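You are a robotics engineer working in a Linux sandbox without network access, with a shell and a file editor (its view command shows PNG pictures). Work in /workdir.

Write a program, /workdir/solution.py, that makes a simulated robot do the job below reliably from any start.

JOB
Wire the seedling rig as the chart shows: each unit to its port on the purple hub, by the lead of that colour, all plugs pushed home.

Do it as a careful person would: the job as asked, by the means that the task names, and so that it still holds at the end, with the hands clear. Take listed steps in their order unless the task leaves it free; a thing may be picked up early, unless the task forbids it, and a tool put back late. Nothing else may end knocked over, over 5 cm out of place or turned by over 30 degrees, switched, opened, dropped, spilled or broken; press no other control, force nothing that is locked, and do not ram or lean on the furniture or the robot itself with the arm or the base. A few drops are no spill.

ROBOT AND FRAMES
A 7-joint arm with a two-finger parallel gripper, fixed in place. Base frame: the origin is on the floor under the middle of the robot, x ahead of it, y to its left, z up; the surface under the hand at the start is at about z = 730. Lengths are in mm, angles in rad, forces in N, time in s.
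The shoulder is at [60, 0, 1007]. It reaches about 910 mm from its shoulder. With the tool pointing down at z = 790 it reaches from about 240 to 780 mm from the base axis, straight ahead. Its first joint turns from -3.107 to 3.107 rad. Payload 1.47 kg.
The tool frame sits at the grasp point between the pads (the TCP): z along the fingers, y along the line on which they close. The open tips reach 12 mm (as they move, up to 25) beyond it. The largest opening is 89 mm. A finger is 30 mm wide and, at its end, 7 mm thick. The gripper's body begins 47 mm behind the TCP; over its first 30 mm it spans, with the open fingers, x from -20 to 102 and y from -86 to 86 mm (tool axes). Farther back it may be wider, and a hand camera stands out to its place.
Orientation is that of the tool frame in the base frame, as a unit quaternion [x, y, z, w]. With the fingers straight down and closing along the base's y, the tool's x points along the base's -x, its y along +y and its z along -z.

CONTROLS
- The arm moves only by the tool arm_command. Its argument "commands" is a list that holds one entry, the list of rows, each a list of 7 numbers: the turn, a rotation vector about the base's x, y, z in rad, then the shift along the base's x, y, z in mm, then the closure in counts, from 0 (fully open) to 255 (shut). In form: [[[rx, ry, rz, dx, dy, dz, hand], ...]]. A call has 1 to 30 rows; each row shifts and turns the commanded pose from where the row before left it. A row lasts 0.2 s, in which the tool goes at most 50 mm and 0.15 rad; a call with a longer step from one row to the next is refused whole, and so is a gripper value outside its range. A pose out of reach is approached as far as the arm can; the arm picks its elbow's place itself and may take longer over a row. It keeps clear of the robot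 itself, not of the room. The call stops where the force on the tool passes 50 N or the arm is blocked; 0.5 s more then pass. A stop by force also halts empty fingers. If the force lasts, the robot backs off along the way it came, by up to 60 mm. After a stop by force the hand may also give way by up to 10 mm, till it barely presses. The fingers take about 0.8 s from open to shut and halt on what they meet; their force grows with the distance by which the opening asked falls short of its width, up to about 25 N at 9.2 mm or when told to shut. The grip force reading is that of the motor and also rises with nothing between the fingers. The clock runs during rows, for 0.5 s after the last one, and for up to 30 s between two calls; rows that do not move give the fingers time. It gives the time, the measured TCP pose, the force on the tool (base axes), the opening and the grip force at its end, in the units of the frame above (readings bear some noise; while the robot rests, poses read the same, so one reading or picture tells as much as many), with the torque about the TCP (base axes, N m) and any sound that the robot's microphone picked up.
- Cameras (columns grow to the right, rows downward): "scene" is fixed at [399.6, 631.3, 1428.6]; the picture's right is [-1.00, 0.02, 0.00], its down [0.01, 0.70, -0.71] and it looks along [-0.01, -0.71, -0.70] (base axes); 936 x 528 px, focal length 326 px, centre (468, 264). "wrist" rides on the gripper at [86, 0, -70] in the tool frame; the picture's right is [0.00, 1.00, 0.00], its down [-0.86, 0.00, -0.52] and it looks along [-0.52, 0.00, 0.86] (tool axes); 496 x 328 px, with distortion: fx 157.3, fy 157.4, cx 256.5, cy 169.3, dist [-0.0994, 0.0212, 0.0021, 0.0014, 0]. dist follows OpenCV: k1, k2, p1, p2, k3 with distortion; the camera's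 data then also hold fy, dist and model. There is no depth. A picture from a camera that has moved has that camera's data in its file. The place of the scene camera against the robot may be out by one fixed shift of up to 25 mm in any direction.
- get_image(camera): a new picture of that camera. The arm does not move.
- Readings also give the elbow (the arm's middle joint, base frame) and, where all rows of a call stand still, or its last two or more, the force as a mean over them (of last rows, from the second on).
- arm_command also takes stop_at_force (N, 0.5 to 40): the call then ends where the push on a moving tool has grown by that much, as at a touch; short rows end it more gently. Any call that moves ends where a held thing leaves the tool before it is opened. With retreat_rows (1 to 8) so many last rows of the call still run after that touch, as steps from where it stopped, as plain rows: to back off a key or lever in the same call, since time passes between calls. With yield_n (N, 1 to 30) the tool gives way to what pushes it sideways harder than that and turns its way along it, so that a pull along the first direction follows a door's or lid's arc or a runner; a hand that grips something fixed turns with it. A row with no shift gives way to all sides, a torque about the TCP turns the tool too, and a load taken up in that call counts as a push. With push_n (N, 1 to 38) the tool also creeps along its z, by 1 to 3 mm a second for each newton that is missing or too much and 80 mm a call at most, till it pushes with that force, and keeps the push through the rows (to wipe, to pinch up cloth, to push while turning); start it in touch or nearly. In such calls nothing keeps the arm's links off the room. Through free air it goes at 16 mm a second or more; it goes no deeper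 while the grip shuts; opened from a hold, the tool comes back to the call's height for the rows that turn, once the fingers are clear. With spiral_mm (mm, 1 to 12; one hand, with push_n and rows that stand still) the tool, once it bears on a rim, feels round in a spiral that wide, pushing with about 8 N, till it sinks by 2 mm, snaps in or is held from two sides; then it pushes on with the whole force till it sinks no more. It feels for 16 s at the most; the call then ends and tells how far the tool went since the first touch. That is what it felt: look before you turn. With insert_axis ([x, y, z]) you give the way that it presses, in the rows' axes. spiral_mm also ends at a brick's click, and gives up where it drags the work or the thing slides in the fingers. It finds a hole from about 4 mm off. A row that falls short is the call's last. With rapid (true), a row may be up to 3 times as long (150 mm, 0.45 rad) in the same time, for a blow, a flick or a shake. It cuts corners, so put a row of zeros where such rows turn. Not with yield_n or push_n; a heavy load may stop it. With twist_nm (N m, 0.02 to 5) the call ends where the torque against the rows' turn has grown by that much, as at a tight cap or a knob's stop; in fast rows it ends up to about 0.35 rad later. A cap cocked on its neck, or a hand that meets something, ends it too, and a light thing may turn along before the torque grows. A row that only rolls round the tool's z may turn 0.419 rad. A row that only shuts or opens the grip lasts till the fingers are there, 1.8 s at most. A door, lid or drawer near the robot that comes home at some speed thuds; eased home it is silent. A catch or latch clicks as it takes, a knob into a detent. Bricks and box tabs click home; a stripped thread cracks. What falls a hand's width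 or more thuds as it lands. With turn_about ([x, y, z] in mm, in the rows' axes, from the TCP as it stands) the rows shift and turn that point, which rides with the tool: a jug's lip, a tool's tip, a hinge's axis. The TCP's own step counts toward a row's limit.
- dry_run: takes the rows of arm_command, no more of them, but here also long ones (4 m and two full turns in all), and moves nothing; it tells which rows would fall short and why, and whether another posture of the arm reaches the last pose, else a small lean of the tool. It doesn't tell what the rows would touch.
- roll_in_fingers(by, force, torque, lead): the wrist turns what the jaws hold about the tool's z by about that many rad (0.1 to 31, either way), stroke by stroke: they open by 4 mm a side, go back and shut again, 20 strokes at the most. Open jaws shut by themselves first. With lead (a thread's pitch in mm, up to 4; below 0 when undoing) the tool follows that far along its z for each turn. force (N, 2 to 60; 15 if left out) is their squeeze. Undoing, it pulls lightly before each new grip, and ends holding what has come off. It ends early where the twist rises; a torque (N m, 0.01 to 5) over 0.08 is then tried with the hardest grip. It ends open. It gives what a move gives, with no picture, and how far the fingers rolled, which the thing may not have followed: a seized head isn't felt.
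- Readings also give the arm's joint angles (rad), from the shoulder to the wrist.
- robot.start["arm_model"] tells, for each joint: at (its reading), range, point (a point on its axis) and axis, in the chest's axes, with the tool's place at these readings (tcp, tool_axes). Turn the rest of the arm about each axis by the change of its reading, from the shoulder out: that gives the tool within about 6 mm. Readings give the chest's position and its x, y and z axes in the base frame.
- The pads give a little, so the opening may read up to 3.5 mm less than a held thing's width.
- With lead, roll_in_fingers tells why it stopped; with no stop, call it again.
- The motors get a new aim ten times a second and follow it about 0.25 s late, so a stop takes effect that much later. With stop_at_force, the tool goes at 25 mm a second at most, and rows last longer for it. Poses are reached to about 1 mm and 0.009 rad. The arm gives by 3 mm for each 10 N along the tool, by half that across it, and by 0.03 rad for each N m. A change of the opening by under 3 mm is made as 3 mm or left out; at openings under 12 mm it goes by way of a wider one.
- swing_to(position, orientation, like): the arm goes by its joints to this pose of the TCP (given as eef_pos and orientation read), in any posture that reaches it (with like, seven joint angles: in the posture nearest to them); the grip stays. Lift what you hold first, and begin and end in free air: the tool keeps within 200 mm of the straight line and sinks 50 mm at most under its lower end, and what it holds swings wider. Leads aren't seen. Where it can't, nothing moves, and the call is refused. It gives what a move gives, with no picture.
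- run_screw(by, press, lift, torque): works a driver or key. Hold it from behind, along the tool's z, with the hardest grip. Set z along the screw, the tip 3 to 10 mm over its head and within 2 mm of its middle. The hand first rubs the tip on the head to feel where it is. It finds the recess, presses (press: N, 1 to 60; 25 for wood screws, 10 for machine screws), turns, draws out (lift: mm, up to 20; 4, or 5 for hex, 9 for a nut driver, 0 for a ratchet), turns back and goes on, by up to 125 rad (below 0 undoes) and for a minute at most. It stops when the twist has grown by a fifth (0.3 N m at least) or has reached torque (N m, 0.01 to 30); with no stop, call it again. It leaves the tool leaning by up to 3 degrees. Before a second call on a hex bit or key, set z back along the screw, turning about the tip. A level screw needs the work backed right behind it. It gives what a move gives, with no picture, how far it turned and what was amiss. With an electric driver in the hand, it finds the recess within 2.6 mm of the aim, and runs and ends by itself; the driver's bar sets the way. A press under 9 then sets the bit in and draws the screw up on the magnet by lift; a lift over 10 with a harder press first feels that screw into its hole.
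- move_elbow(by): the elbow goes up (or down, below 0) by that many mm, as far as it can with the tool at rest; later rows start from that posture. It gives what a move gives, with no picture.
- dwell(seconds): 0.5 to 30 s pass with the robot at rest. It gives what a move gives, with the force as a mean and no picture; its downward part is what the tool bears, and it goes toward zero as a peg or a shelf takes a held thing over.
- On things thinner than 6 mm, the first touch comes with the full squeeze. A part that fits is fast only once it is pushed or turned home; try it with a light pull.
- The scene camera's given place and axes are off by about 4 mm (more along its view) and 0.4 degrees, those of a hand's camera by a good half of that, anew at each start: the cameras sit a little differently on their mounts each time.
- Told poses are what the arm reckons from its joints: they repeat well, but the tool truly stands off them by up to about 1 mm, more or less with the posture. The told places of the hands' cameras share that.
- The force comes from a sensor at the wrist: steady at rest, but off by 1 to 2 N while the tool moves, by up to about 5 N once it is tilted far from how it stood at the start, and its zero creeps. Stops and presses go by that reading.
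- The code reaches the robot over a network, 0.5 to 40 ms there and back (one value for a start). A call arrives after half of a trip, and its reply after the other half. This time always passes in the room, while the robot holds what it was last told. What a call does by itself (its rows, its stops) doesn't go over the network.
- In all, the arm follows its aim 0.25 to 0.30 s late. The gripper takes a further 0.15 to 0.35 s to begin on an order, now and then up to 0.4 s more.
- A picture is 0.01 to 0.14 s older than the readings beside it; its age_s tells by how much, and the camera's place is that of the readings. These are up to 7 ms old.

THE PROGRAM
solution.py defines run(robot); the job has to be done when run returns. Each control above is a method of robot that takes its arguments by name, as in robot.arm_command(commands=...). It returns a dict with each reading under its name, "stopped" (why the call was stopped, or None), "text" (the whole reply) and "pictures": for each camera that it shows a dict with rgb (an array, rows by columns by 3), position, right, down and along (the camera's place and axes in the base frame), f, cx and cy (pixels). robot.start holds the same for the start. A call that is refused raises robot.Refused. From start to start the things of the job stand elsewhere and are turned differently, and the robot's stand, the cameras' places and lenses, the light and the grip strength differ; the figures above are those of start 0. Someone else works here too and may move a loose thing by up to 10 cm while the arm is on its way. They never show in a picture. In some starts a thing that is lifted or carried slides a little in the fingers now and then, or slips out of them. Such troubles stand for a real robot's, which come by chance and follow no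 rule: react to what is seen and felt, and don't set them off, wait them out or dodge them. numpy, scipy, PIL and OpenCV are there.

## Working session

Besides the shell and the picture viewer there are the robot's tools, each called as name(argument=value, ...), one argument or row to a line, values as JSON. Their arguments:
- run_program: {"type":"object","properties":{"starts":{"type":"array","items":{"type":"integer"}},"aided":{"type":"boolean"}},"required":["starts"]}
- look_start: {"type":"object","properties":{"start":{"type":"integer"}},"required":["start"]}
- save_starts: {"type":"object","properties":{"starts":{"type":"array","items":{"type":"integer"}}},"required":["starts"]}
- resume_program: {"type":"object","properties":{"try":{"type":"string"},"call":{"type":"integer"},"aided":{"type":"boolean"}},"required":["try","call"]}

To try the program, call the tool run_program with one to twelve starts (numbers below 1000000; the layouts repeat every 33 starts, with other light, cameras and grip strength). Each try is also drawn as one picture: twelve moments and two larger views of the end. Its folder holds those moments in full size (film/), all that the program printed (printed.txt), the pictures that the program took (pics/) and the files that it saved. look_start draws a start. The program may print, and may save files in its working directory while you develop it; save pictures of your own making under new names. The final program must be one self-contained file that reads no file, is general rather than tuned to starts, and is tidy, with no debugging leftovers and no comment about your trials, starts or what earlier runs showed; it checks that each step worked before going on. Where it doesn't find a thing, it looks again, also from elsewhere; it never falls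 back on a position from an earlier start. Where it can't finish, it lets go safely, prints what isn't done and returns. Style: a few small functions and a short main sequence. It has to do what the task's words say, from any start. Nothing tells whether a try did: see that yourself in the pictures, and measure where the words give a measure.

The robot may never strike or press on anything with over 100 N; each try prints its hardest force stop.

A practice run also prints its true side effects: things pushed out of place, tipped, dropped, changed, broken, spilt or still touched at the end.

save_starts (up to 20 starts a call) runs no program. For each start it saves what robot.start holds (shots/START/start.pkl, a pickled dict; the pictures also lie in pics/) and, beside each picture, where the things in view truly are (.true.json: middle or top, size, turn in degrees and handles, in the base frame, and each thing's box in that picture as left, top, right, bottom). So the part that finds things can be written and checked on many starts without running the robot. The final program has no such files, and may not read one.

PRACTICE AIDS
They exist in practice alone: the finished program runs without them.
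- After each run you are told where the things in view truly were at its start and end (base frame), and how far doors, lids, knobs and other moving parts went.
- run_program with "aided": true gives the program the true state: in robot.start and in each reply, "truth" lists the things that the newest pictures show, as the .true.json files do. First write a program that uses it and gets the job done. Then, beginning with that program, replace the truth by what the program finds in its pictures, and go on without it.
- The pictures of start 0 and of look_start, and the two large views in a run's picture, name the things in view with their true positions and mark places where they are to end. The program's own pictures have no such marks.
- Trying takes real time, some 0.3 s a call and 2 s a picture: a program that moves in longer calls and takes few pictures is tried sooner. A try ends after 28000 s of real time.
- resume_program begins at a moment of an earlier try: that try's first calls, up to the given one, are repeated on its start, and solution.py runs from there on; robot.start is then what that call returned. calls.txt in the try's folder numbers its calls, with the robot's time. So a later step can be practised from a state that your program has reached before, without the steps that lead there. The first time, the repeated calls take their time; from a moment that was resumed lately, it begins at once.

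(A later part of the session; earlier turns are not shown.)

```bash
cd /workdir && sed -n 1030,1340p final.py; cat src/dev.py
```

```text
    if arm.width < RADIUS:
        raise Gone("the plug did not stay in the socket")


def lean_on(arm, force):
    """Push on a plug whose pin is in a socket. Tells whether it snapped in freely."""
    zero, arm.snapped = arm.force, False
    free = push(arm, zero, force, arm.tip[2] - CATCH)
    relax(arm, zero)
    return free


def draw_out(arm):
    """Pull the held plug out of its socket. Its pop is no mishap."""
    pops = arm.pops
    drawn = arm.rows([(np.zeros(3), by * UP) for by in [1.5] * 8 + [4] * 2])
    arm.pops = pops
    if not drawn or not holds_plug(arm):
        arm.open_to(OPEN)
        raise Trouble("the fingers slid off the plug")


def plug_in(arm, name, home, depth, others):
    """Push the held plug home from above its socket, and let go. Tells whether it snapped in freely.
    One that goes in stiffly is drawn out again. The cord that was under it is swept aside, and
    every other time the plug's own is lifted and laid anew."""
    for attempt, reach in enumerate(SWEEPS):
        if attempt:
            home = raised(arm.pose, -3)
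            draw_out(arm)
            homes = [pose for pose in swivelled(name, home) if has_room(pose, others)] + [home]
            anew = [lifting(name, 250), entering(name, homes)]
            if attempt % 2 == 0 and way_on(arm, anew):
                home = carry_through(arm, anew)
        free = insert(arm, SOCKETS[name], home, depth, reach)
        regrip(arm, name)
        if not arm.snapped:
            free = lean_on(arm, 20)
        if free:
            lean_on(arm, 15)
            break
    let_go(arm)
    return free


def hover_over(arm, name, stages, visit=0):
    """Bring the upright hand over a plug that stands in a socket, so that it can go on through the
    stages for a pose. Each visit begins with another heading."""
    for heading in np.roll((0.0, 0.8, -0.8, 1.5, -1.5, 0.4, -0.4, 2.4, -2.4, np.pi), -(visit % 5)):
        home = gripping(name, heading, 0.0)
        plan = plan_from(arm, None, home, stages(home))
        if plan:
            travel(arm, aloft(home), plan.posture)
            arm.go(raised(home, 45))
            arm.settle(raised(home, 45))
            return plan
    raise Trouble("the hand can't get at the socket")


def press_home(arm, name):
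    """Press on a plug that stands in a socket, with the fingertips behind its body.
    Tells whether it snapped in freely."""
    hover_over(arm, name, lambda home: [])
    for out in (8, 13):
        over = pose_with(TIP * UP, SOCKETS[name] + (BODY + out) * UP, arm.pose[3], 0.0)
        arm.go(over, stop_at_force=12)
        arm.settle(over)
        arm.rest(3)
        zero, arm.pin, arm.snapped = arm.force, TIP * UP, False
        arm.open_to(0)
        if arm.width < 2:
            raise Gone("no plug stands in the socket")
        if arm.width < 2 * RADIUS - 1.5:
            break
        arm.open_to(OPEN)
    free = push(arm, zero, 30, DECK + BODY - 4)
    relax(arm, zero)
    let_go(arm)
    return free


class Job:
    """Which lead stands in which socket, which of those were not heard to snap in, and where loose
    plugs were last seen or tried."""

    def __init__(self, arm):
        self.arm, self.seated, self.unsure, self.visits = arm, {}, set(), dict.fromkeys(SOCKETS, 0)
        self.hints, self.tried = {colour: [] for colour in PIN}, []

    def survey(self):
        """Note where the plugs lie to either side of the rig."""
        for spot, sight in self.sights(TOUR[:2]):
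            for colour in PIN:
                self.hints[colour] += [plug.place for plug in sight.plugs(colour, spot, 250, PLAIN)[:2]]

    def end_of(self, colour):
        """The socket that holds a plug of a lead, or None."""
        return next((name for name, lead in self.seated.items() if lead == colour), None)

    def forget(self, name):
        self.seated.pop(name, None)
        self.unsure.discard(name)

    def tries(self, plug, within=8):
        return sum(np.linalg.norm(plug.place - place) < within for place in self.tried)

    def sights(self, spots):
        """A sight of each spot that the camera gets to and hasn't just been at."""
        seen = []
        for spot in (np.array([*spot[:2], 0.0]) for spot in spots):
            if all(np.linalg.norm(spot - other) > 70 for other in seen):
                seen.append(spot)
                try:
                    yield spot, Sight(self.arm, look_at(self.arm, spot, 250, (0, 0.5, -0.5)))
                except Trouble:
                    continue

    def search(self, colour):
        """A sight and the loose plugs of a lead in it. Doubtful ones will do if no plain one is found."""
        anchor, found = SOCKETS.get(self.end_of(colour)), []
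        for spot, sight in self.sights(self.hints[colour] + TOUR[:None if anchor is None else 3]):
            plugs = [plug for plug in sight.plugs(colour, spot, 200, DOUBTFUL)
                     if anchor is None or not sight.behind(plug.place, anchor)][:2 if anchor is None else 1]
            if plugs and plugs[0].score > PLAIN:
                found = [(sight, [plug for plug in plugs if plug.score > PLAIN])]
                break
            if plugs and self.tries(plugs[0]) < 2:
                found.append((sight, plugs))
        if not found:
            raise Lost("no loose plug was found")
        sight, plugs = max(found, key=lambda entry: entry[1][0].score)
        self.hints[colour] = [plug.place for plug in plugs]
        return sight, plugs

    def landing(self, colour, name):
        """Where on the strip to lay the loose end of a lead whose other end goes to a socket."""
        others = [place for lead, places in self.hints.items() if lead != colour for place in places] + self.tried
        spots = [np.array([STRIP, (SOCKETS[name][1] if name in PORTS else 0) + side * 260, RADIUS]) for side in (-1, 1)]
        crowd = lambda spot: sum(np.linalg.norm(spot - place) < 75 for place in others)
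        return min(spots, key=lambda spot: abs(spot[1]) / 150 + crowd(spot))

    def connect(self, colour, name, stages, back):
        """Carry the held plug into a socket. If that fails, it is put back on the strip at a given y."""
        arm = self.arm
        try:
            home = carry_through(arm, stages)
            self.seated[name] = colour
            self.unsure.add(name)
            free = plug_in(arm, name, home, PIN[colour], self.seated.keys() - {name})
            if free or not arm.snapped and press_home(arm, name):
                self.unsure.remove(name)
        except Gone:
            self.forget(name)
            raise
        except Trouble:
            if holds_plug(arm):
                self.forget(name)
                self.hints[colour] = [np.array([STRIP, back, RADIUS])]
                put_back(arm, back)
            raise
        if list(self.seated.values()).count(colour) == 2:
            self.hints[colour] = []

    def lay_down(self, colour, plan):
        """Carry what is held to the end of a plan, and leave it there."""
        down = carry_through(self.arm, plan.stages)
        self.arm.go(down, stride=2, stop_at_force=3)
        self.hints[colour] = [down[:3]]
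        let_go(self.arm, 10)

    def advance(self, colour, name, may_shift):
        """Plug in a loose plug of a lead, or else shift it to a better place."""
        arm, (sight, plugs), anchor = self.arm, self.search(colour), SOCKETS.get(self.end_of(colour))
        mess = lambda plug: sight.mess(plug.place, plug.heading, range(-22, 10, 3), (-17, -13, -9, 9, 13, 17))
        plugs.sort(key=lambda plug: self.tries(plug) + mess(plug))
        landing = self.landing(colour, name) if anchor is None else None
        for plug in plugs:
            plan = self.tries(plug) == 0 and plan_plugging(arm, plug, name, self.seated, landing)
            if plan:
                self.tried.append(plug.place)
                take(arm, colour, plan)
                self.hints[colour] = [landing if anchor is None else plug.place]
                return self.connect(colour, name, plan.stages, SOCKETS[name][1] if anchor is None else plug.place[1])
        for plug in (plug for plug in plugs if may_shift and self.tries(plug) < 2):
            goals = free_places(arm, sight, plug, anchor)
            good = (goal for goal in goals[:12] if plan_plugging(arm, goal, name, self.seated, landing))
            plan = plan_shifting(arm, plug, list(itertools.islice(good, 3)) + goals, self.seated)
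            if plan:
                self.tried.append(plug.place)
                take(arm, colour, plan)
                return self.lay_down(colour, plan)
        raise Lost("no plug can be taken")

    def spread(self, colour):
        """Lift a loose lead by its cord and lay it out along the strip, so that its plugs come to lie apart."""
        arm = self.arm
        for spot, sight in self.sights(self.hints[colour] + TOUR):
            for cord in sight.cords(colour, spot, 200)[:16]:
                side = np.copysign(1, cord.place[1])
                goals = [Plug(np.array([STRIP, -230 * side, RADIUS]), way * np.pi / 2, 1.0) for way in (-side, side)]
                hoist = hoisting((STRIP, 170 * side))
                plan = not self.tries(cord, 40) and plan_shifting(arm, cord, goals, self.seated, [hoist])
                if plan:
                    self.tried.append(cord.place)
                    take_cord(arm, plan)
                    self.lay_down(colour, plan)
                    self.hints[colour] = [np.array([STRIP, 0, RADIUS])]
                    return
        raise Lost("no part of the lead can be taken")

    def replug(self, name):
        """Draw a plug out and plug it in again. If the other end is loose, that is laid on the strip in between."""
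        arm, colour = self.arm, self.seated[name]
        landing, loose = self.landing(colour, name), list(self.seated.values()).count(colour) == 1
        self.tried.append(landing)
        self.visits[name] += 1
        lift = hoisting(landing) if loose else lifting(name, 250)
        plan = hover_over(arm, name, lambda home: [lift, entering(name, [home])], self.visits[name] - 1)
        arm.go(plan.pick, stride=8, stop_at_force=8)
        higher = arm.place[2] - plan.pick[2]
        if higher > 10:
            raise Trouble("something is in the way of the hand")
        arm.open_to(0)
        if arm.width < 2 * RADIUS - 1.5:
            self.forget(name)
        if not holds_plug(arm):
            raise Trouble("the fingers did not shut on the plug alone")
        self.unsure.add(name)
        self.hints[colour] = [landing] if loose else []
        draw_out(arm)
        self.connect(colour, name, [lift, entering(name, [raised(plan.pick, higher)])], SOCKETS[name][1])

    def mend(self):
        """After a pop, press on the plugs till the one that came out is found."""
        arm = self.arm
        for name in reversed(list(self.seated)):
            if arm.pops > 0:
                try:
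                    if not press_home(arm, name) and arm.snapped:
                        self.unsure.add(name)
                    arm.pops -= arm.snapped
                except Gone:
                    self.forget(name)
                    arm.pops -= 1
                except Trouble:
                    self.unsure.add(name)
                let_go(arm, 0)
        arm.pops = 0

    def step(self, colour, name, idle):
        """Do one thing toward having a lead's plug home in a socket."""
        if name in self.seated:
            return self.replug(name)
        try:
            self.advance(colour, name, idle % 4 < 3)
        except Lost:
            self.replug(self.end_of(colour)) if self.end_of(colour) else self.spread(colour)

    def wire(self, colour, unit, port):
        """Try for a while to plug in both ends of a lead."""
        idle, self.tried, again = 0, [], [name for name in (port, unit) if name in self.unsure]
        for _ in range(STEPS):
            to_do, done = [name for name in (port, unit) if name not in self.seated], len(self.seated)
            if not to_do and not again:
                return
            try:
                self.step(colour, to_do[0] if to_do else again.pop(), idle)
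            except Lost:
                return
            except Trouble:
                set_down(self.arm)
            idle = 0 if len(self.seated) > done else idle + 1
            self.mend()

    def missing(self, names=SOCKETS):
        """Those of some sockets that have no plug home in them."""
        return [name for name in names if name not in self.seated or name in self.unsure]

    def wire_all(self):
        """Wire the leads one by one. One that has to be left is taken up again after the others."""
        left = dict.fromkeys(CHART, 0)
        for _ in range(TURNS):
            lead = min((lead for lead in CHART if self.missing(lead[1:])), key=left.get, default=None)
            if lead is None:
                return
            self.wire(*lead)
            left[lead] += bool(self.missing(lead[1:]))


def stand_back(arm):
    """Take the hand well clear of the cords."""
    look_at(arm, (0, 0), 400)


def run(robot):
    arm = Arm(robot)
    job = Job(arm)
    try:
        arm.open_to(OPEN)
        find_rig(arm)
        measure_rig(arm)
        job.survey()
        job.wire_all()
        stand_back(arm)
    except Trouble as trouble:
        print("Stopped:", trouble)
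        set_down(arm)
    print("Not home: " + ", ".join(job.missing()) if job.missing() else "All twelve plugs are home.")
import pickle, sys, time, traceback
LOG = []
T0 = time.time()
def note(*a):
    with open("log.txt", "a") as f:
        print(*a, file=f)
def fmt(p):
    return f"({p.place[0]:.1f},{p.place[1]:.1f},{p.place[2]:.0f} h{p.heading:.2f} s{p.score:.2f})"
class Spy:
    def __init__(s, robot):
        s.r = robot; s.start = robot.start; s.Refused = robot.Refused; s.n = 0; s.truth = robot.start.get("truth"); s.last = robot.start
    def __getattr__(s, name):
        def call(**k):
            s.n += 1
            if time.time() - T0 > 6000: raise RuntimeError("dev time cap")
            try:
                r = getattr(s.r, name)(**k)
            except s.Refused as e:
                note(f"  #{s.n} {name} REFUSED", e); raise
            s.truth = r.get("truth", s.truth)
            if name == "get_image":
                LOG.append(dict(n=s.n, cam=k["camera"], pic=r["pictures"][k["camera"]], truth=r.get("truth"), state={a: b for a, b in s.last.items() if a not in ("pictures", "truth")}))
                note(f"  #{s.n} pic {k['camera']} {len(LOG)-1}", r.get("heard", ""))
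            elif name != "dry_run":
                s.last = r
                opts = {a: b for a, b in k.items() if a not in ("commands", "position", "orientation", "like")}
                note(f"  #{s.n} {name[:5]}", len(k["commands"][0]) if "commands" in k else "", opts or "", "t", r["clock"], "real", round(time.time() - T0), r["eef_pos"], "F", r.get("mean force", r["ft_force"]), "w", r["grip_width"], "q", [round(v, 2) for v in r["joint angles"]], r.get("heard", ""), (r["stopped"] or "")[:110])
                if r.get("heard") or (r["stopped"] and "stop_at_force" not in k): note(f"EVENT #{s.n}", r.get("heard", ""), (r["stopped"] or "")[:160])
            return r
        return call
def truth_near(arm, colour, place):
    out = []
    for t in arm.robot.truth or []:
        if t["name"].endswith((colour or "") + " plug"):
            c = (np.array(t["centre"]) - arm.origin) @ arm.frame
            out.append((np.linalg.norm(c - place), f"true({c[0]:.1f},{c[1]:.1f},{c[2]:.1f} h{wrap(np.radians(t.get('yaw', 0) + 90) - arm.chain.yaw):.2f} tilt{t.get('tilt')})"))
    return min(out)[1] if out and min(out)[0] < 70 else ""
def plugs_of(arm, colour=""):
    return [(t["name"].split()[0], (np.array(t["centre"]) - arm.origin) @ arm.frame, wrap(np.radians(t.get('yaw', 0) + 90) - arm.chain.yaw), t.get("tilt", 0))
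            for t in arm.robot.truth or [] if t["name"].endswith(colour + " plug")]
def truth_all(arm, colour):
    return " ".join(f"T({c[0]:.0f},{c[1]:.0f},{c[2]:.0f} t{t})" for _, c, h, t in plugs_of(arm, colour) if t > 10 or c[2] > 56)
def truth_high(arm):
    return " ".join(f"{n}({c[0]:.0f},{c[1]:.0f},{c[2]:.0f} t{t})" for n, c, h, t in plugs_of(arm) if c[2] > 12 and (t > 10 or c[2] > 58 or c[2] < 45))
def truth_held(arm, home, depth):
    name = min(SOCKETS, key=lambda n: np.linalg.norm(SOCKETS[n][:2] - home[:2]))
    want = SOCKETS[name] + (arm.place - home[:3]) + ((BODY + RELIEF + depth) / 2 - depth) * UP
    for n, c, h, t in plugs_of(arm):
        if np.linalg.norm(c - want) < 20:
            e = c - want
            return f"err(a{e @ toward(home[3]):.1f} b{e @ toward(home[3] + np.pi / 2):.1f} z{e[2]:.1f} tilt{t} dir{wrap(h - home[3]):.1f})"
    return ""
ARMS = []
_init = Arm.__init__
def _new(self, robot):
    _init(self, robot); ARMS.append(self)
Arm.__init__ = _new
_run = run
def run(robot):
    spy = Spy(robot)
    try:
        _run(spy)
    except Exception:
        note(traceback.format_exc()); print("EXC")
    arm = ARMS[0]
    pickle.dump(dict(log=LOG, origin=arm.origin, frame=arm.frame, mount=arm.mount, tint=arm.tint), open("data.pkl", "wb"))
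```

run_program(
  starts=[167,169,171,179,181,182,184,185,186,187,188,190],
)

```text
start 167: the program ran to its end; ended at 1136 s after 924 calls; force stops 0; side effects: none; picture: runs/029_start167/film.png
truly, at the start (base frame, mm): red lead middle [130.0, 551.0, 732.0]; red plug middle [49.0, 458.0, 736.0], turned 148.0 degrees; red plug middle [81.0, 438.0, 736.0], turned 148.0 degrees; yellow lead middle [456.0, 173.0, 734.0]; yellow plug middle [345.0, 193.0, 736.0], turned 137.0 degrees; yellow plug middle [373.0, 167.0, 736.0], turned 137.0 degrees; blue lead middle [770.0, 132.0, 732.0]; blue plug middle [648.0, 115.0, 736.0], turned 107.0 degrees; blue plug middle [659.0, 78.0, 736.0], turned 107.0 degrees; green lead middle [62.0, 607.0, 732.0]; green plug middle [-42.0, 541.0, 736.0], turned 131.0 degrees; green plug middle [-17.0, 512.0, 736.0], turned 131.0 degrees; black lead middle [85.0, 726.0, 732.0]; white lead middle [530.0, 132.0, 732.0]; white plug middle [488.0, 18.0, 736.0], turned 169.0 degrees; white plug middle [526.0, 11.0, 736.0], turned 169.0 degrees
truly, at the end (base frame, mm): red lead middle [304.0, 486.0, 796.0]; red plug middle [268.0, 572.0, 781.0], turned -128.0 degrees; yellow lead middle [270.0, 493.0, 790.0]; yellow plug middle [319.0, 521.0, 781.0], turned 167.0 degrees; yellow plug middle [253.0, 458.0, 781.0], turned -158.0 degrees; blue lead middle [333.0, 417.0, 796.0]; blue plug middle [370.0, 470.0, 781.0], turned -22.0 degrees; blue plug middle [346.0, 365.0, 781.0], turned 95.0 degrees; green lead middle [394.0, 447.0, 804.0]; green plug middle [421.0, 419.0, 781.0], turned 141.0 degrees; green plug middle [284.0, 427.0, 781.0], turned 106.0 degrees; black lead middle [469.0, 310.0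, 792.0]; black plug middle [472.0, 368.0, 783.0], turned -74.0 degrees; black plug middle [408.0, 302.0, 783.0], turned 109.0 degrees; white lead middle [406.0, 375.0, 797.0]; white plug middle [377.0, 335.0, 784.0], turned 172.0 degrees
All twelve plugs are home.

start 169: the program ran to its end; ended at 1314 s after 1044 calls; force stops 0; side effects: none; picture: runs/029_start169/film.png
truly, at the start (base frame, mm): red lead middle [202.0, 539.0, 732.0]; red plug middle [96.0, 481.0, 736.0], turned 120.0 degrees; red plug middle [114.0, 449.0, 736.0], turned 120.0 degrees; yellow lead middle [583.0, 65.0, 732.0]; yellow plug middle [460.0, 61.0, 736.0], turned 101.0 degrees; yellow plug middle [467.0, 24.0, 736.0], turned 101.0 degrees; blue lead middle [740.0, -9.0, 732.0]; blue plug middle [619.0, -37.0, 736.0], turned 112.0 degrees; blue plug middle [633.0, -72.0, 736.0], turned 112.0 degrees; green lead middle [198.0, 654.0, 732.0]; green plug middle [103.0, 576.0, 736.0], turned 139.0 degrees; green plug middle [132.0, 551.0, 736.0], turned 139.0 degrees; black lead middle [148.0, 719.0, 732.0]; black plug middle [51.0, 647.0, 736.0], turned 136.0 degrees; black plug middle [78.0, 620.0, 736.0], turned 136.0 degrees; white lead middle [717.0, 218.0, 732.0]
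truly, at the end (base frame, mm): red lead middle [311.0, 438.0, 792.0]; red plug middle [351.0, 360.0, 782.0], turned 150.0 degrees; red plug middle [303.0, 537.0, 781.0], turned -29.0 degrees; yellow lead middle [374.0, 422.0, 791.0]; yellow plug middle [289.0, 423.0, 781.0], turned 107.0 degrees; yellow plug middle [354.0, 486.0, 781.0], turned 105.0 degrees; blue lead middle [364.0, 406.0, 806.0]; blue plug middle [382.0, 330.0, 781.0], turned 169.0 degrees; blue plug middle [405.0, 435.0, 781.0], turned -42.0 degrees; green lead middle [429.0, 412.0, 796.0]; green plug middle [456.0, 384.0, 781.0], turned 124.0 degrees; green plug middle [320.0, 392.0, 781.0], turned 105.0 degrees; black lead middle [472.0, 319.0, 787.0]; black plug middle [444.0, 267.0, 783.0], turned 107.0 degrees; black plug middle [507.0, 333.0, 783.0], turned -14.0 degrees; white lead middle [446.0, 341.0, 799.0]
All twelve plugs are home.

start 171: the program ran to its end; ended at 2339 s after 2012 calls; force stops 0; side effects: none; picture: runs/029_start171/film.png
truly, at the start (base frame, mm): red lead middle [200.0, 575.0, 732.0]; red plug middle [177.0, 475.0, 736.0], turned 145.0 degrees; red plug middle [208.0, 453.0, 736.0], turned 145.0 degrees; yellow lead middle [532.0, 246.0, 735.0]; yellow plug middle [410.0, 245.0, 736.0], turned 112.0 degrees; yellow plug middle [424.0, 210.0, 736.0], turned 112.0 degrees; blue lead middle [796.0, 148.0, 732.0]; blue plug middle [681.0, 103.0, 736.0], turned 120.0 degrees; blue plug middle [700.0, 70.0, 736.0], turned 120.0 degrees; green lead middle [277.0, 727.0, 732.0]; green plug middle [156.0, 712.0, 736.0], turned 102.0 degrees; green plug middle [164.0, 675.0, 736.0], turned 102.0 degrees; black lead middle [138.0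, 741.0, 732.0]; black plug middle [35.0, 682.0, 736.0], turned 123.0 degrees; black plug middle [56.0, 650.0, 736.0], turned 123.0 degrees; white lead middle [610.0, 227.0, 732.0]
truly, at the end (base frame, mm): red lead middle [362.0, 518.0, 799.0]; red plug middle [339.0, 643.0, 781.0], turned -43.0 degrees; red plug middle [386.0, 466.0, 781.0], turned 89.0 degrees; yellow lead middle [313.0, 564.0, 809.0]; yellow plug middle [324.0, 529.0, 782.0], turned -13.0 degrees; yellow plug middle [390.0, 592.0, 781.0], turned -157.0 degrees; blue lead middle [487.0, 456.0, 809.0]; blue plug middle [441.0, 541.0, 781.0], turned -37.0 degrees; blue plug middle [417.0, 436.0, 781.0], turned 86.0 degrees; green lead middle [465.0, 518.0, 806.0]; green plug middle [491.0, 490.0, 781.0], turned 119.0 degrees; green plug middle [355.0, 498.0, 781.0], turned 101.0 degrees; black lead middle [518.0, 376.0, 792.0]; black plug middle [480.0, 373.0, 783.0], turned 176.0 degrees; black plug middle [543.0, 438.0, 784.0], turned 158.0 degrees; white lead middle [469.0, 424.0, 801.0]
All twelve plugs are home.

start 179: the program ran to its end; ended at 1264 s after 975 calls; force stops 0; side effects: none; picture: runs/029_start179/film.png
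truly, at the start (base frame, mm): red lead middle [395.0, 68.0, 732.0]; red plug middle [335.0, 35.0, 736.0], turned 59.0 degrees; red plug middle [315.0, 2.0, 736.0], turned 59.0 degrees; yellow lead middle [439.0, -370.0, 740.0]; yellow plug middle [321.0, -355.0, 736.0], turned 92.0 degrees; yellow plug middle [323.0, -393.0, 736.0], turned 92.0 degrees; blue lead middle [438.0, -621.0, 732.0]; blue plug middle [316.0, -602.0, 736.0], turned 90.0 degrees; blue plug middle [316.0, -640.0, 736.0], turned 90.0 degrees; green lead middle [450.0, 190.0, 732.0]; green plug middle [329.0, 162.0, 736.0], turned 112.0 degrees; green plug middle [343.0, 127.0, 736.0], turned 112.0 degrees; black lead middle [584.0, 341.0, 732.0]; black plug middle [464.0, 328.0, 736.0], turned 105.0 degrees; black plug middle [474.0, 291.0, 736.0], turned 105.0 degrees; white lead middle [469.0, -473.0, 732.0]
truly, at the end (base frame, mm): red lead middle [538.0, -35.0, 796.0]; red plug middle [453.0, -143.0, 781.0], turned 45.0 degrees; red plug middle [544.0, 15.0, 781.0], turned 145.0 degrees; yellow lead middle [502.0, -65.0, 807.0]; yellow plug middle [544.0, -57.0, 781.0], turned -119.0 degrees; yellow plug middle [453.0, -55.0, 781.0], turned 120.0 degrees; blue lead middle [542.0, -140.0, 798.0]; blue plug middle [544.0, -129.0, 781.0], turned -75.0 degrees; blue plug middle [453.0, -187.0, 781.0], turned 113.0 degrees; green lead middle [561.0, -125.0, 788.0]; green plug middle [453.0, -99.0, 781.0], turned 60.0 degrees; green plug middle [544.0, -201.0, 781.0], turned 125.0 degrees; black lead middle [511.0, -329.0, 794.0]; black plug middle [544.0, -273.0, 783.0], turned -133.0 degrees; black plug middle [453.0, -275.0, 783.0], turned 59.0 degrees; white lead middle [511.0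, -283.0, 791.0]
All twelve plugs are home.

start 181: the program ran to its end; ended at 1295 s after 1018 calls; force stops 0; side effects: none; picture: runs/029_start181/film.png
truly, at the start (base frame, mm): red lead middle [263.0, 664.0, 732.0]; red plug middle [179.0, 573.0, 736.0], turned 146.0 degrees; red plug middle [210.0, 552.0, 736.0], turned 146.0 degrees; yellow lead middle [596.0, 157.0, 733.0]; yellow plug middle [479.0, 119.0, 736.0], turned 117.0 degrees; yellow plug middle [496.0, 85.0, 736.0], turned 117.0 degrees; blue lead middle [734.0, -5.0, 732.0]; blue plug middle [610.0, -10.0, 736.0], turned 101.0 degrees; blue plug middle [618.0, -47.0, 736.0], turned 101.0 degrees; green lead middle [147.0, 628.0, 732.0]; green plug middle [59.0, 540.0, 736.0], turned 144.0 degrees; green plug middle [90.0, 518.0, 736.0], turned 144.0 degrees; black lead middle [70.0, 686.0, 732.0]; black plug middle [-35.0, 625.0, 736.0], turned 129.0 degrees; black plug middle [-11.0, 596.0, 736.0], turned 129.0 degrees; white lead middle [697.0, 210.0, 732.0]
truly, at the end (base frame, mm): red lead middle [351.0, 488.0, 804.0]; red plug middle [351.0, 361.0, 781.0], turned 175.0 degrees; red plug middle [303.0, 537.0, 781.0], turned -159.0 degrees; yellow lead middle [333.0, 462.0, 787.0]; yellow plug middle [354.0, 486.0, 781.0], turned -63.0 degrees; yellow plug middle [288.0, 423.0, 781.0], turned 176.0 degrees; blue lead middle [404.0, 428.0, 800.0]; blue plug middle [382.0, 330.0, 781.0], turned 170.0 degrees; blue plug middle [405.0, 435.0, 781.0], turned -15.0 degrees; green lead middle [430.0, 412.0, 806.0]; green plug middle [456.0, 384.0, 781.0], turned 126.0 degrees; green plug middle [320.0, 392.0, 781.0], turned 107.0 degrees; black lead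 middle [503.0, 290.0, 790.0]; black plug middle [507.0, 333.0, 783.0], turned -16.0 degrees; black plug middle [444.0, 267.0, 783.0], turned 102.0 degrees; white lead middle [480.0, 318.0, 808.0]
All twelve plugs are home.

start 182: the program ran to its end; ended at 1366 s after 1042 calls; force stops 1, the hardest at 50 N; side effects: none; picture: runs/029_start182/film.png
truly, at the start (base frame, mm): red lead middle [429.0, 286.0, 732.0]; red plug middle [319.0, 253.0, 736.0], turned 101.0 degrees; red plug middle [326.0, 216.0, 736.0], turned 101.0 degrees; yellow lead middle [401.0, -198.0, 735.0]; yellow plug middle [332.0, -118.0, 736.0], turned 117.0 degrees; yellow plug middle [350.0, -152.0, 736.0], turned 117.0 degrees; blue lead middle [499.0, -415.0, 732.0]; blue plug middle [378.0, -391.0, 736.0], turned 87.0 degrees; blue plug middle [376.0, -428.0, 736.0], turned 87.0 degrees; green lead middle [597.0, 367.0, 732.0]; green plug middle [489.0, 409.0, 736.0], turned 62.0 degrees; green plug middle [471.0, 375.0, 736.0], turned 62.0 degrees; black lead middle [573.0, 442.0, 732.0]; black plug middle [463.0, 492.0, 736.0], turned 75.0 degrees; black plug middle [453.0, 455.0, 736.0], turned 75.0 degrees; white lead middle [476.0, -258.0, 732.0]
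truly, at the end (base frame, mm): red lead middle [511.0, 136.0, 786.0]; red plug middle [544.0, 215.0, 781.0], turned -70.0 degrees; red plug middle [453.0, 57.0, 781.0], turned 59.0 degrees; yellow lead middle [485.0, 134.0, 787.0]; yellow plug middle [453.0, 145.0, 781.0], turned 141.0 degrees; yellow plug middle [544.0, 143.0, 781.0], turned 112.0 degrees; blue lead middle [529.0, 85.0, 795.0]; blue plug middle [453.0, 13.0, 781.0], turned 124.0 degrees; blue plug middle [544.0, 71.0, 781.0], turned 99.0 degrees; green lead middle [472.0, 65.0, 796.0]; green plug middle [453.0, 101.0, 781.0], turned 62.0 degrees; green plug middle [544.0, -1.0, 781.0], turned -17.0 degrees; black lead middle [485.0, -115.0, 793.0]; black plug middle [453.0, -75.0, 783.0], turned 139.0 degrees; black plug middle [544.0, -73.0, 783.0], turned 120.0 degrees; white lead middle [475.0, -103.0, 780.0]
All twelve plugs are home.

start 184: the program ran to its end; ended at 1424 s after 1153 calls; force stops 0; side effects: none; picture: runs/029_start184/film.png
truly, at the start (base frame, mm): red lead middle [153.0, 594.0, 733.0]; red plug middle [110.0, 480.0, 736.0], turned 173.0 degrees; red plug middle [147.0, 468.0, 736.0], turned 167.0 degrees; yellow lead middle [518.0, 174.0, 732.0]; yellow plug middle [397.0, 155.0, 736.0], turned 138.0 degrees; yellow plug middle [425.0, 129.0, 736.0], turned 138.0 degrees; blue lead middle [636.0, 97.0, 732.0]; blue plug middle [552.0, 7.0, 736.0], turned 146.0 degrees; blue plug middle [583.0, -14.0, 736.0], turned 146.0 degrees; green lead middle [180.0, 649.0, 734.0]; green plug middle [68.0, 593.0, 736.0], turned 126.0 degrees; green plug middle [101.0, 553.0, 736.0], turned 132.0 degrees; black lead middle [108.0, 704.0, 732.0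]; black plug middle [-3.0, 655.0, 736.0], turned 123.0 degrees; black plug middle [17.0, 623.0, 736.0], turned 123.0 degrees; white lead middle [611.0, 200.0, 733.0]
truly, at the end (base frame, mm): red lead middle [397.0, 484.0, 796.0]; red plug middle [339.0, 572.0, 781.0], turned 172.0 degrees; red plug middle [386.0, 396.0, 781.0], turned 109.0 degrees; yellow lead middle [351.0, 450.0, 797.0]; yellow plug middle [324.0, 458.0, 781.0], turned -159.0 degrees; yellow plug middle [390.0, 521.0, 781.0], turned -26.0 degrees; blue lead middle [396.0, 450.0, 807.0]; blue plug middle [417.0, 365.0, 781.0], turned 176.0 degrees; blue plug middle [441.0, 470.0, 781.0], turned 144.0 degrees; green lead middle [451.0, 469.0, 790.0]; green plug middle [355.0, 427.0, 781.0], turned 61.0 degrees; green plug middle [491.0, 419.0, 781.0], turned -22.0 degrees; black lead middle [545.0, 296.0, 787.0]; black plug middle [543.0, 368.0, 783.0], turned -67.0 degrees; black plug middle [479.0, 303.0, 783.0], turned 95.0 degrees; white lead middle [491.0, 330.0, 793.0]
All twelve plugs are home.

start 185: the program ran to its end; ended at 1241 s after 942 calls; force stops 0; side effects: none; picture: runs/029_start185/film.png
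truly, at the start (base frame, mm): red lead middle [280.0, 575.0, 732.0]; red plug middle [187.0, 507.0, 736.0], turned 132.0 degrees; red plug middle [212.0, 479.0, 736.0], turned 132.0 degrees; yellow lead middle [552.0, 113.0, 732.0]; yellow plug middle [434.0, 70.0, 736.0], turned 133.0 degrees; yellow plug middle [460.0, 42.0, 736.0], turned 133.0 degrees; blue lead middle [819.0, 119.0, 732.0]; blue plug middle [711.0, 60.0, 736.0], turned 128.0 degrees; blue plug middle [734.0, 30.0, 736.0], turned 128.0 degrees; green lead middle [179.0, 565.0, 732.0]; green plug middle [82.0, 510.0, 736.0], turned 106.0 degrees; green plug middle [93.0, 474.0, 736.0], turned 106.0 degrees; black lead middle [151.0, 681.0, 732.0]; black plug middle [50.0, 615.0, 736.0], turned 132.0 degrees; black plug middle [75.0, 587.0, 736.0], turned 132.0 degrees; white lead middle [774.0, 167.0, 732.0]
truly, at the end (base frame, mm): red lead middle [373.0, 384.0, 795.0]; red plug middle [339.0, 501.0, 781.0], turned -21.0 degrees; red plug middle [386.0, 325.0, 781.0], turned 98.0 degrees; yellow lead middle [332.0, 422.0, 799.0]; yellow plug middle [390.0, 450.0, 781.0], turned 162.0 degrees; yellow plug middle [324.0, 387.0, 781.0], turned 161.0 degrees; blue lead middle [384.0, 331.0, 803.0]; blue plug middle [417.0, 294.0, 781.0], turned 176.0 degrees; blue plug middle [440.0, 399.0, 781.0], turned 110.0 degrees; green lead middle [457.0, 401.0, 807.0]; green plug middle [355.0, 356.0, 781.0], turned 111.0 degrees; green plug middle [491.0, 348.0, 781.0], turned -71.0 degrees; black lead middle [541.0, 246.0, 800.0]; black plug middle [542.0, 298.0, 783.0], turned -85.0 degrees; black plug middle [479.0, 232.0, 783.0], turned 104.0 degrees; white lead middle [562.0, 303.0, 794.0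]
All twelve plugs are home.

start 186: the program ran to its end; ended at 1243 s after 982 calls; force stops 0; side effects: none; picture: runs/029_start186/film.png
truly, at the start (base frame, mm): red lead middle [343.0, 346.0, 761.0]; red plug middle [227.0, 336.0, 736.0], turned 110.0 degrees; red plug middle [239.0, 301.0, 736.0], turned 110.0 degrees; yellow lead middle [738.0, 195.0, 732.0]; yellow plug middle [656.0, 105.0, 736.0], turned 154.0 degrees; yellow plug middle [690.0, 88.0, 736.0], turned 154.0 degrees; blue lead middle [688.0, -32.0, 732.0]; blue plug middle [628.0, -140.0, 736.0], turned 160.0 degrees; blue plug middle [663.0, -153.0, 736.0], turned 160.0 degrees; green lead middle [253.0, 478.0, 732.0]; green plug middle [139.0, 430.0, 736.0], turned 122.0 degrees; green plug middle [159.0, 398.0, 736.0], turned 122.0 degrees; black lead middle [163.0, 589.0, 732.0]; black plug middle [68.0, 514.0, 736.0], turned 138.0 degrees; black plug middle [96.0, 488.0, 736.0], turned 138.0 degrees; white lead middle [644.0, 39.0, 733.0]
truly, at the end (base frame, mm): red lead middle [420.0, 359.0, 801.0]; red plug middle [422.0, 290.0, 781.0], turned 110.0 degrees; red plug middle [374.0, 466.0, 781.0], turned -145.0 degrees; yellow lead middle [387.0, 382.0, 796.0]; yellow plug middle [359.0, 352.0, 781.0], turned 160.0 degrees; yellow plug middle [425.0, 415.0, 781.0], turned -5.0 degrees; blue lead middle [440.0, 345.0, 812.0]; blue plug middle [453.0, 259.0, 781.0], turned 167.0 degrees; blue plug middle [476.0, 364.0, 781.0], turned 137.0 degrees; green lead middle [488.0, 307.0, 784.0]; green plug middle [527.0, 313.0, 781.0], turned -72.0 degrees; green plug middle [390.0, 321.0, 781.0], turned 103.0 degrees; black lead middle [563.0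, 195.0, 793.0]; black plug middle [515.0, 196.0, 783.0], turned -98.0 degrees; black plug middle [577.0, 262.0, 783.0], turned 143.0 degrees; white lead middle [519.0, 224.0, 793.0]
All twelve plugs are home.

start 187: the program ran to its end; ended at 1245 s after 1021 calls; force stops 0; side effects: none; picture: runs/029_start187/film.png
truly, at the start (base frame, mm): red lead middle [411.0, 629.0, 732.0]; red plug middle [310.0, 562.0, 736.0], turned 127.0 degrees; red plug middle [333.0, 532.0, 736.0], turned 127.0 degrees; yellow lead middle [714.0, 171.0, 734.0]; yellow plug middle [620.0, 89.0, 736.0], turned 138.0 degrees; yellow plug middle [648.0, 69.0, 736.0], turned 145.0 degrees; blue lead middle [758.0, 40.0, 732.0]; blue plug middle [694.0, -65.0, 736.0], turned 157.0 degrees; blue plug middle [729.0, -80.0, 736.0], turned 157.0 degrees; green lead middle [262.0, 575.0, 732.0]; green plug middle [214.0, 462.0, 736.0], turned 166.0 degrees; green plug middle [251.0, 452.0, 736.0], turned 166.0 degrees; black lead middle [164.0, 634.0, 732.0]; black plug middle [113.0, 524.0, 736.0], turned 164.0 degrees; black plug middle [149.0, 514.0, 736.0], turned 164.0 degrees; white lead middle [697.0, 98.0, 732.0]
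truly, at the end (base frame, mm): red lead middle [450.0, 414.0, 798.0]; red plug middle [445.0, 537.0, 781.0], turned -79.0 degrees; red plug middle [492.0, 360.0, 781.0], turned 131.0 degrees; yellow lead middle [465.0, 431.0, 790.0]; yellow plug middle [430.0, 423.0, 781.0], turned 81.0 degrees; yellow plug middle [496.0, 486.0, 781.0], turned -19.0 degrees; blue lead middle [510.0, 406.0, 807.0]; blue plug middle [523.0, 329.0, 781.0], turned 161.0 degrees; blue plug middle [547.0, 435.0, 781.0], turned 158.0 degrees; green lead middle [560.0, 446.0, 790.0]; green plug middle [461.0, 392.0, 781.0], turned 104.0 degrees; green plug middle [597.0, 384.0, 781.0], turned 162.0 degrees; black lead middle [600.0, 300.0, 802.0]; black plug middle [585.0, 267.0, 783.0], turned 107.0 degrees; black plug middle [648.0, 334.0, 784.0], turned -16.0 degrees; white lead middle [607.0, 321.0, 794.0]
All twelve plugs are home.

start 188: the program ran to its end; ended at 1398 s after 1031 calls; force stops 0; side effects: none; picture: runs/029_start188/film.png
truly, at the start (base frame, mm): red lead middle [516.0, 211.0, 732.0]; red plug middle [394.0, 232.0, 736.0], turned 89.0 degrees; red plug middle [394.0, 194.0, 736.0], turned 89.0 degrees; yellow lead middle [389.0, -291.0, 732.0]; yellow plug middle [302.0, -226.0, 736.0], turned 115.0 degrees; yellow plug middle [318.0, -261.0, 736.0], turned 115.0 degrees; blue lead middle [578.0, -482.0, 732.0]; blue plug middle [454.0, -483.0, 736.0], turned 99.0 degrees; blue plug middle [460.0, -521.0, 736.0], turned 99.0 degrees; green lead middle [392.0, 248.0, 732.0]; green plug middle [314.0, 225.0, 736.0], turned 58.0 degrees; green plug middle [294.0, 193.0, 736.0], turned 58.0 degrees; black lead middle [451.0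, 454.0, 732.0]; black plug middle [335.0, 419.0, 736.0], turned 116.0 degrees; black plug middle [351.0, 385.0, 736.0], turned 116.0 degrees; white lead middle [432.0, -431.0, 732.0]
truly, at the end (base frame, mm): red lead middle [524.0, 8.0, 800.0]; red plug middle [544.0, 115.0, 781.0], turned 79.0 degrees; red plug middle [453.0, -43.0, 781.0], turned 30.0 degrees; yellow lead middle [487.0, 32.0, 793.0]; yellow plug middle [453.0, 45.0, 781.0], turned 123.0 degrees; yellow plug middle [544.0, 43.0, 781.0], turned 108.0 degrees; blue lead middle [498.0, -17.0, 811.0]; blue plug middle [453.0, -87.0, 781.0], turned -51.0 degrees; blue plug middle [544.0, -29.0, 781.0], turned -113.0 degrees; green lead middle [474.0, -30.0, 797.0]; green plug middle [453.0, 1.0, 781.0], turned 64.0 degrees; green plug middle [544.0, -101.0, 781.0], turned 98.0 degrees; black lead middle [523.0, -221.0, 794.0]; black plug middle [453.0, -175.0, 783.0], turned 63.0 degrees; black plug middle [544.0, -172.0, 784.0], turned -133.0 degrees; white lead middle [496.0, -158.0, 794.0]
All twelve plugs are home.

start 190: the program ran to its end; ended at 2402 s after 1732 calls; force stops 0; side effects: none; picture: runs/029_start190/film.png
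truly, at the start (base frame, mm): red lead middle [417.0, 169.0, 733.0]; red plug middle [305.0, 115.0, 736.0], turned 125.0 degrees; red plug middle [327.0, 84.0, 736.0], turned 125.0 degrees; yellow lead middle [488.0, -374.0, 732.0]; yellow plug middle [366.0, -365.0, 736.0], turned 95.0 degrees; yellow plug middle [369.0, -403.0, 736.0], turned 95.0 degrees; blue lead middle [521.0, -576.0, 732.0]; blue plug middle [398.0, -559.0, 736.0], turned 91.0 degrees; blue plug middle [399.0, -597.0, 736.0], turned 91.0 degrees; green lead middle [486.0, 221.0, 733.0]; green plug middle [367.0, 252.0, 736.0], turned 84.0 degrees; green plug middle [363.0, 216.0, 736.0], turned 86.0 degrees; black lead middle [472.0, 390.0, 732.0]; black plug middle [352.0, 372.0, 736.0], turned 108.0 degrees; black plug middle [364.0, 335.0, 736.0], turned 108.0 degrees; white lead middle [568.0, -415.0, 732.0]
truly, at the end (base frame, mm): red lead middle [521.0, 7.0, 787.0]; red plug middle [544.0, 65.0, 781.0], turned 41.0 degrees; red plug middle [453.0, -93.0, 781.0], turned 111.0 degrees; yellow lead middle [512.0, 44.0, 796.0]; yellow plug middle [453.0, -5.0, 781.0], turned 119.0 degrees; yellow plug middle [544.0, -7.0, 781.0], turned -64.0 degrees; blue lead middle [488.0, -162.0, 803.0]; blue plug middle [544.0, -79.0, 781.0], turned -47.0 degrees; blue plug middle [453.0, -137.0, 781.0], turned 54.0 degrees; green lead middle [561.0, -80.0, 792.0]; green plug middle [453.0, -49.0, 781.0], turned 45.0 degrees; green plug middle [544.0, -151.0, 781.0], turned 128.0 degrees; black lead middle [497.0, -255.0, 789.0]; black plug middle [453.0, -225.0, 783.0], turned -54.0 degrees; black plug middle [543.0, -223.0, 783.0], turned -134.0 degrees; white lead middle [458.0, -224.0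, 781.0]
All twelve plugs are home.
```

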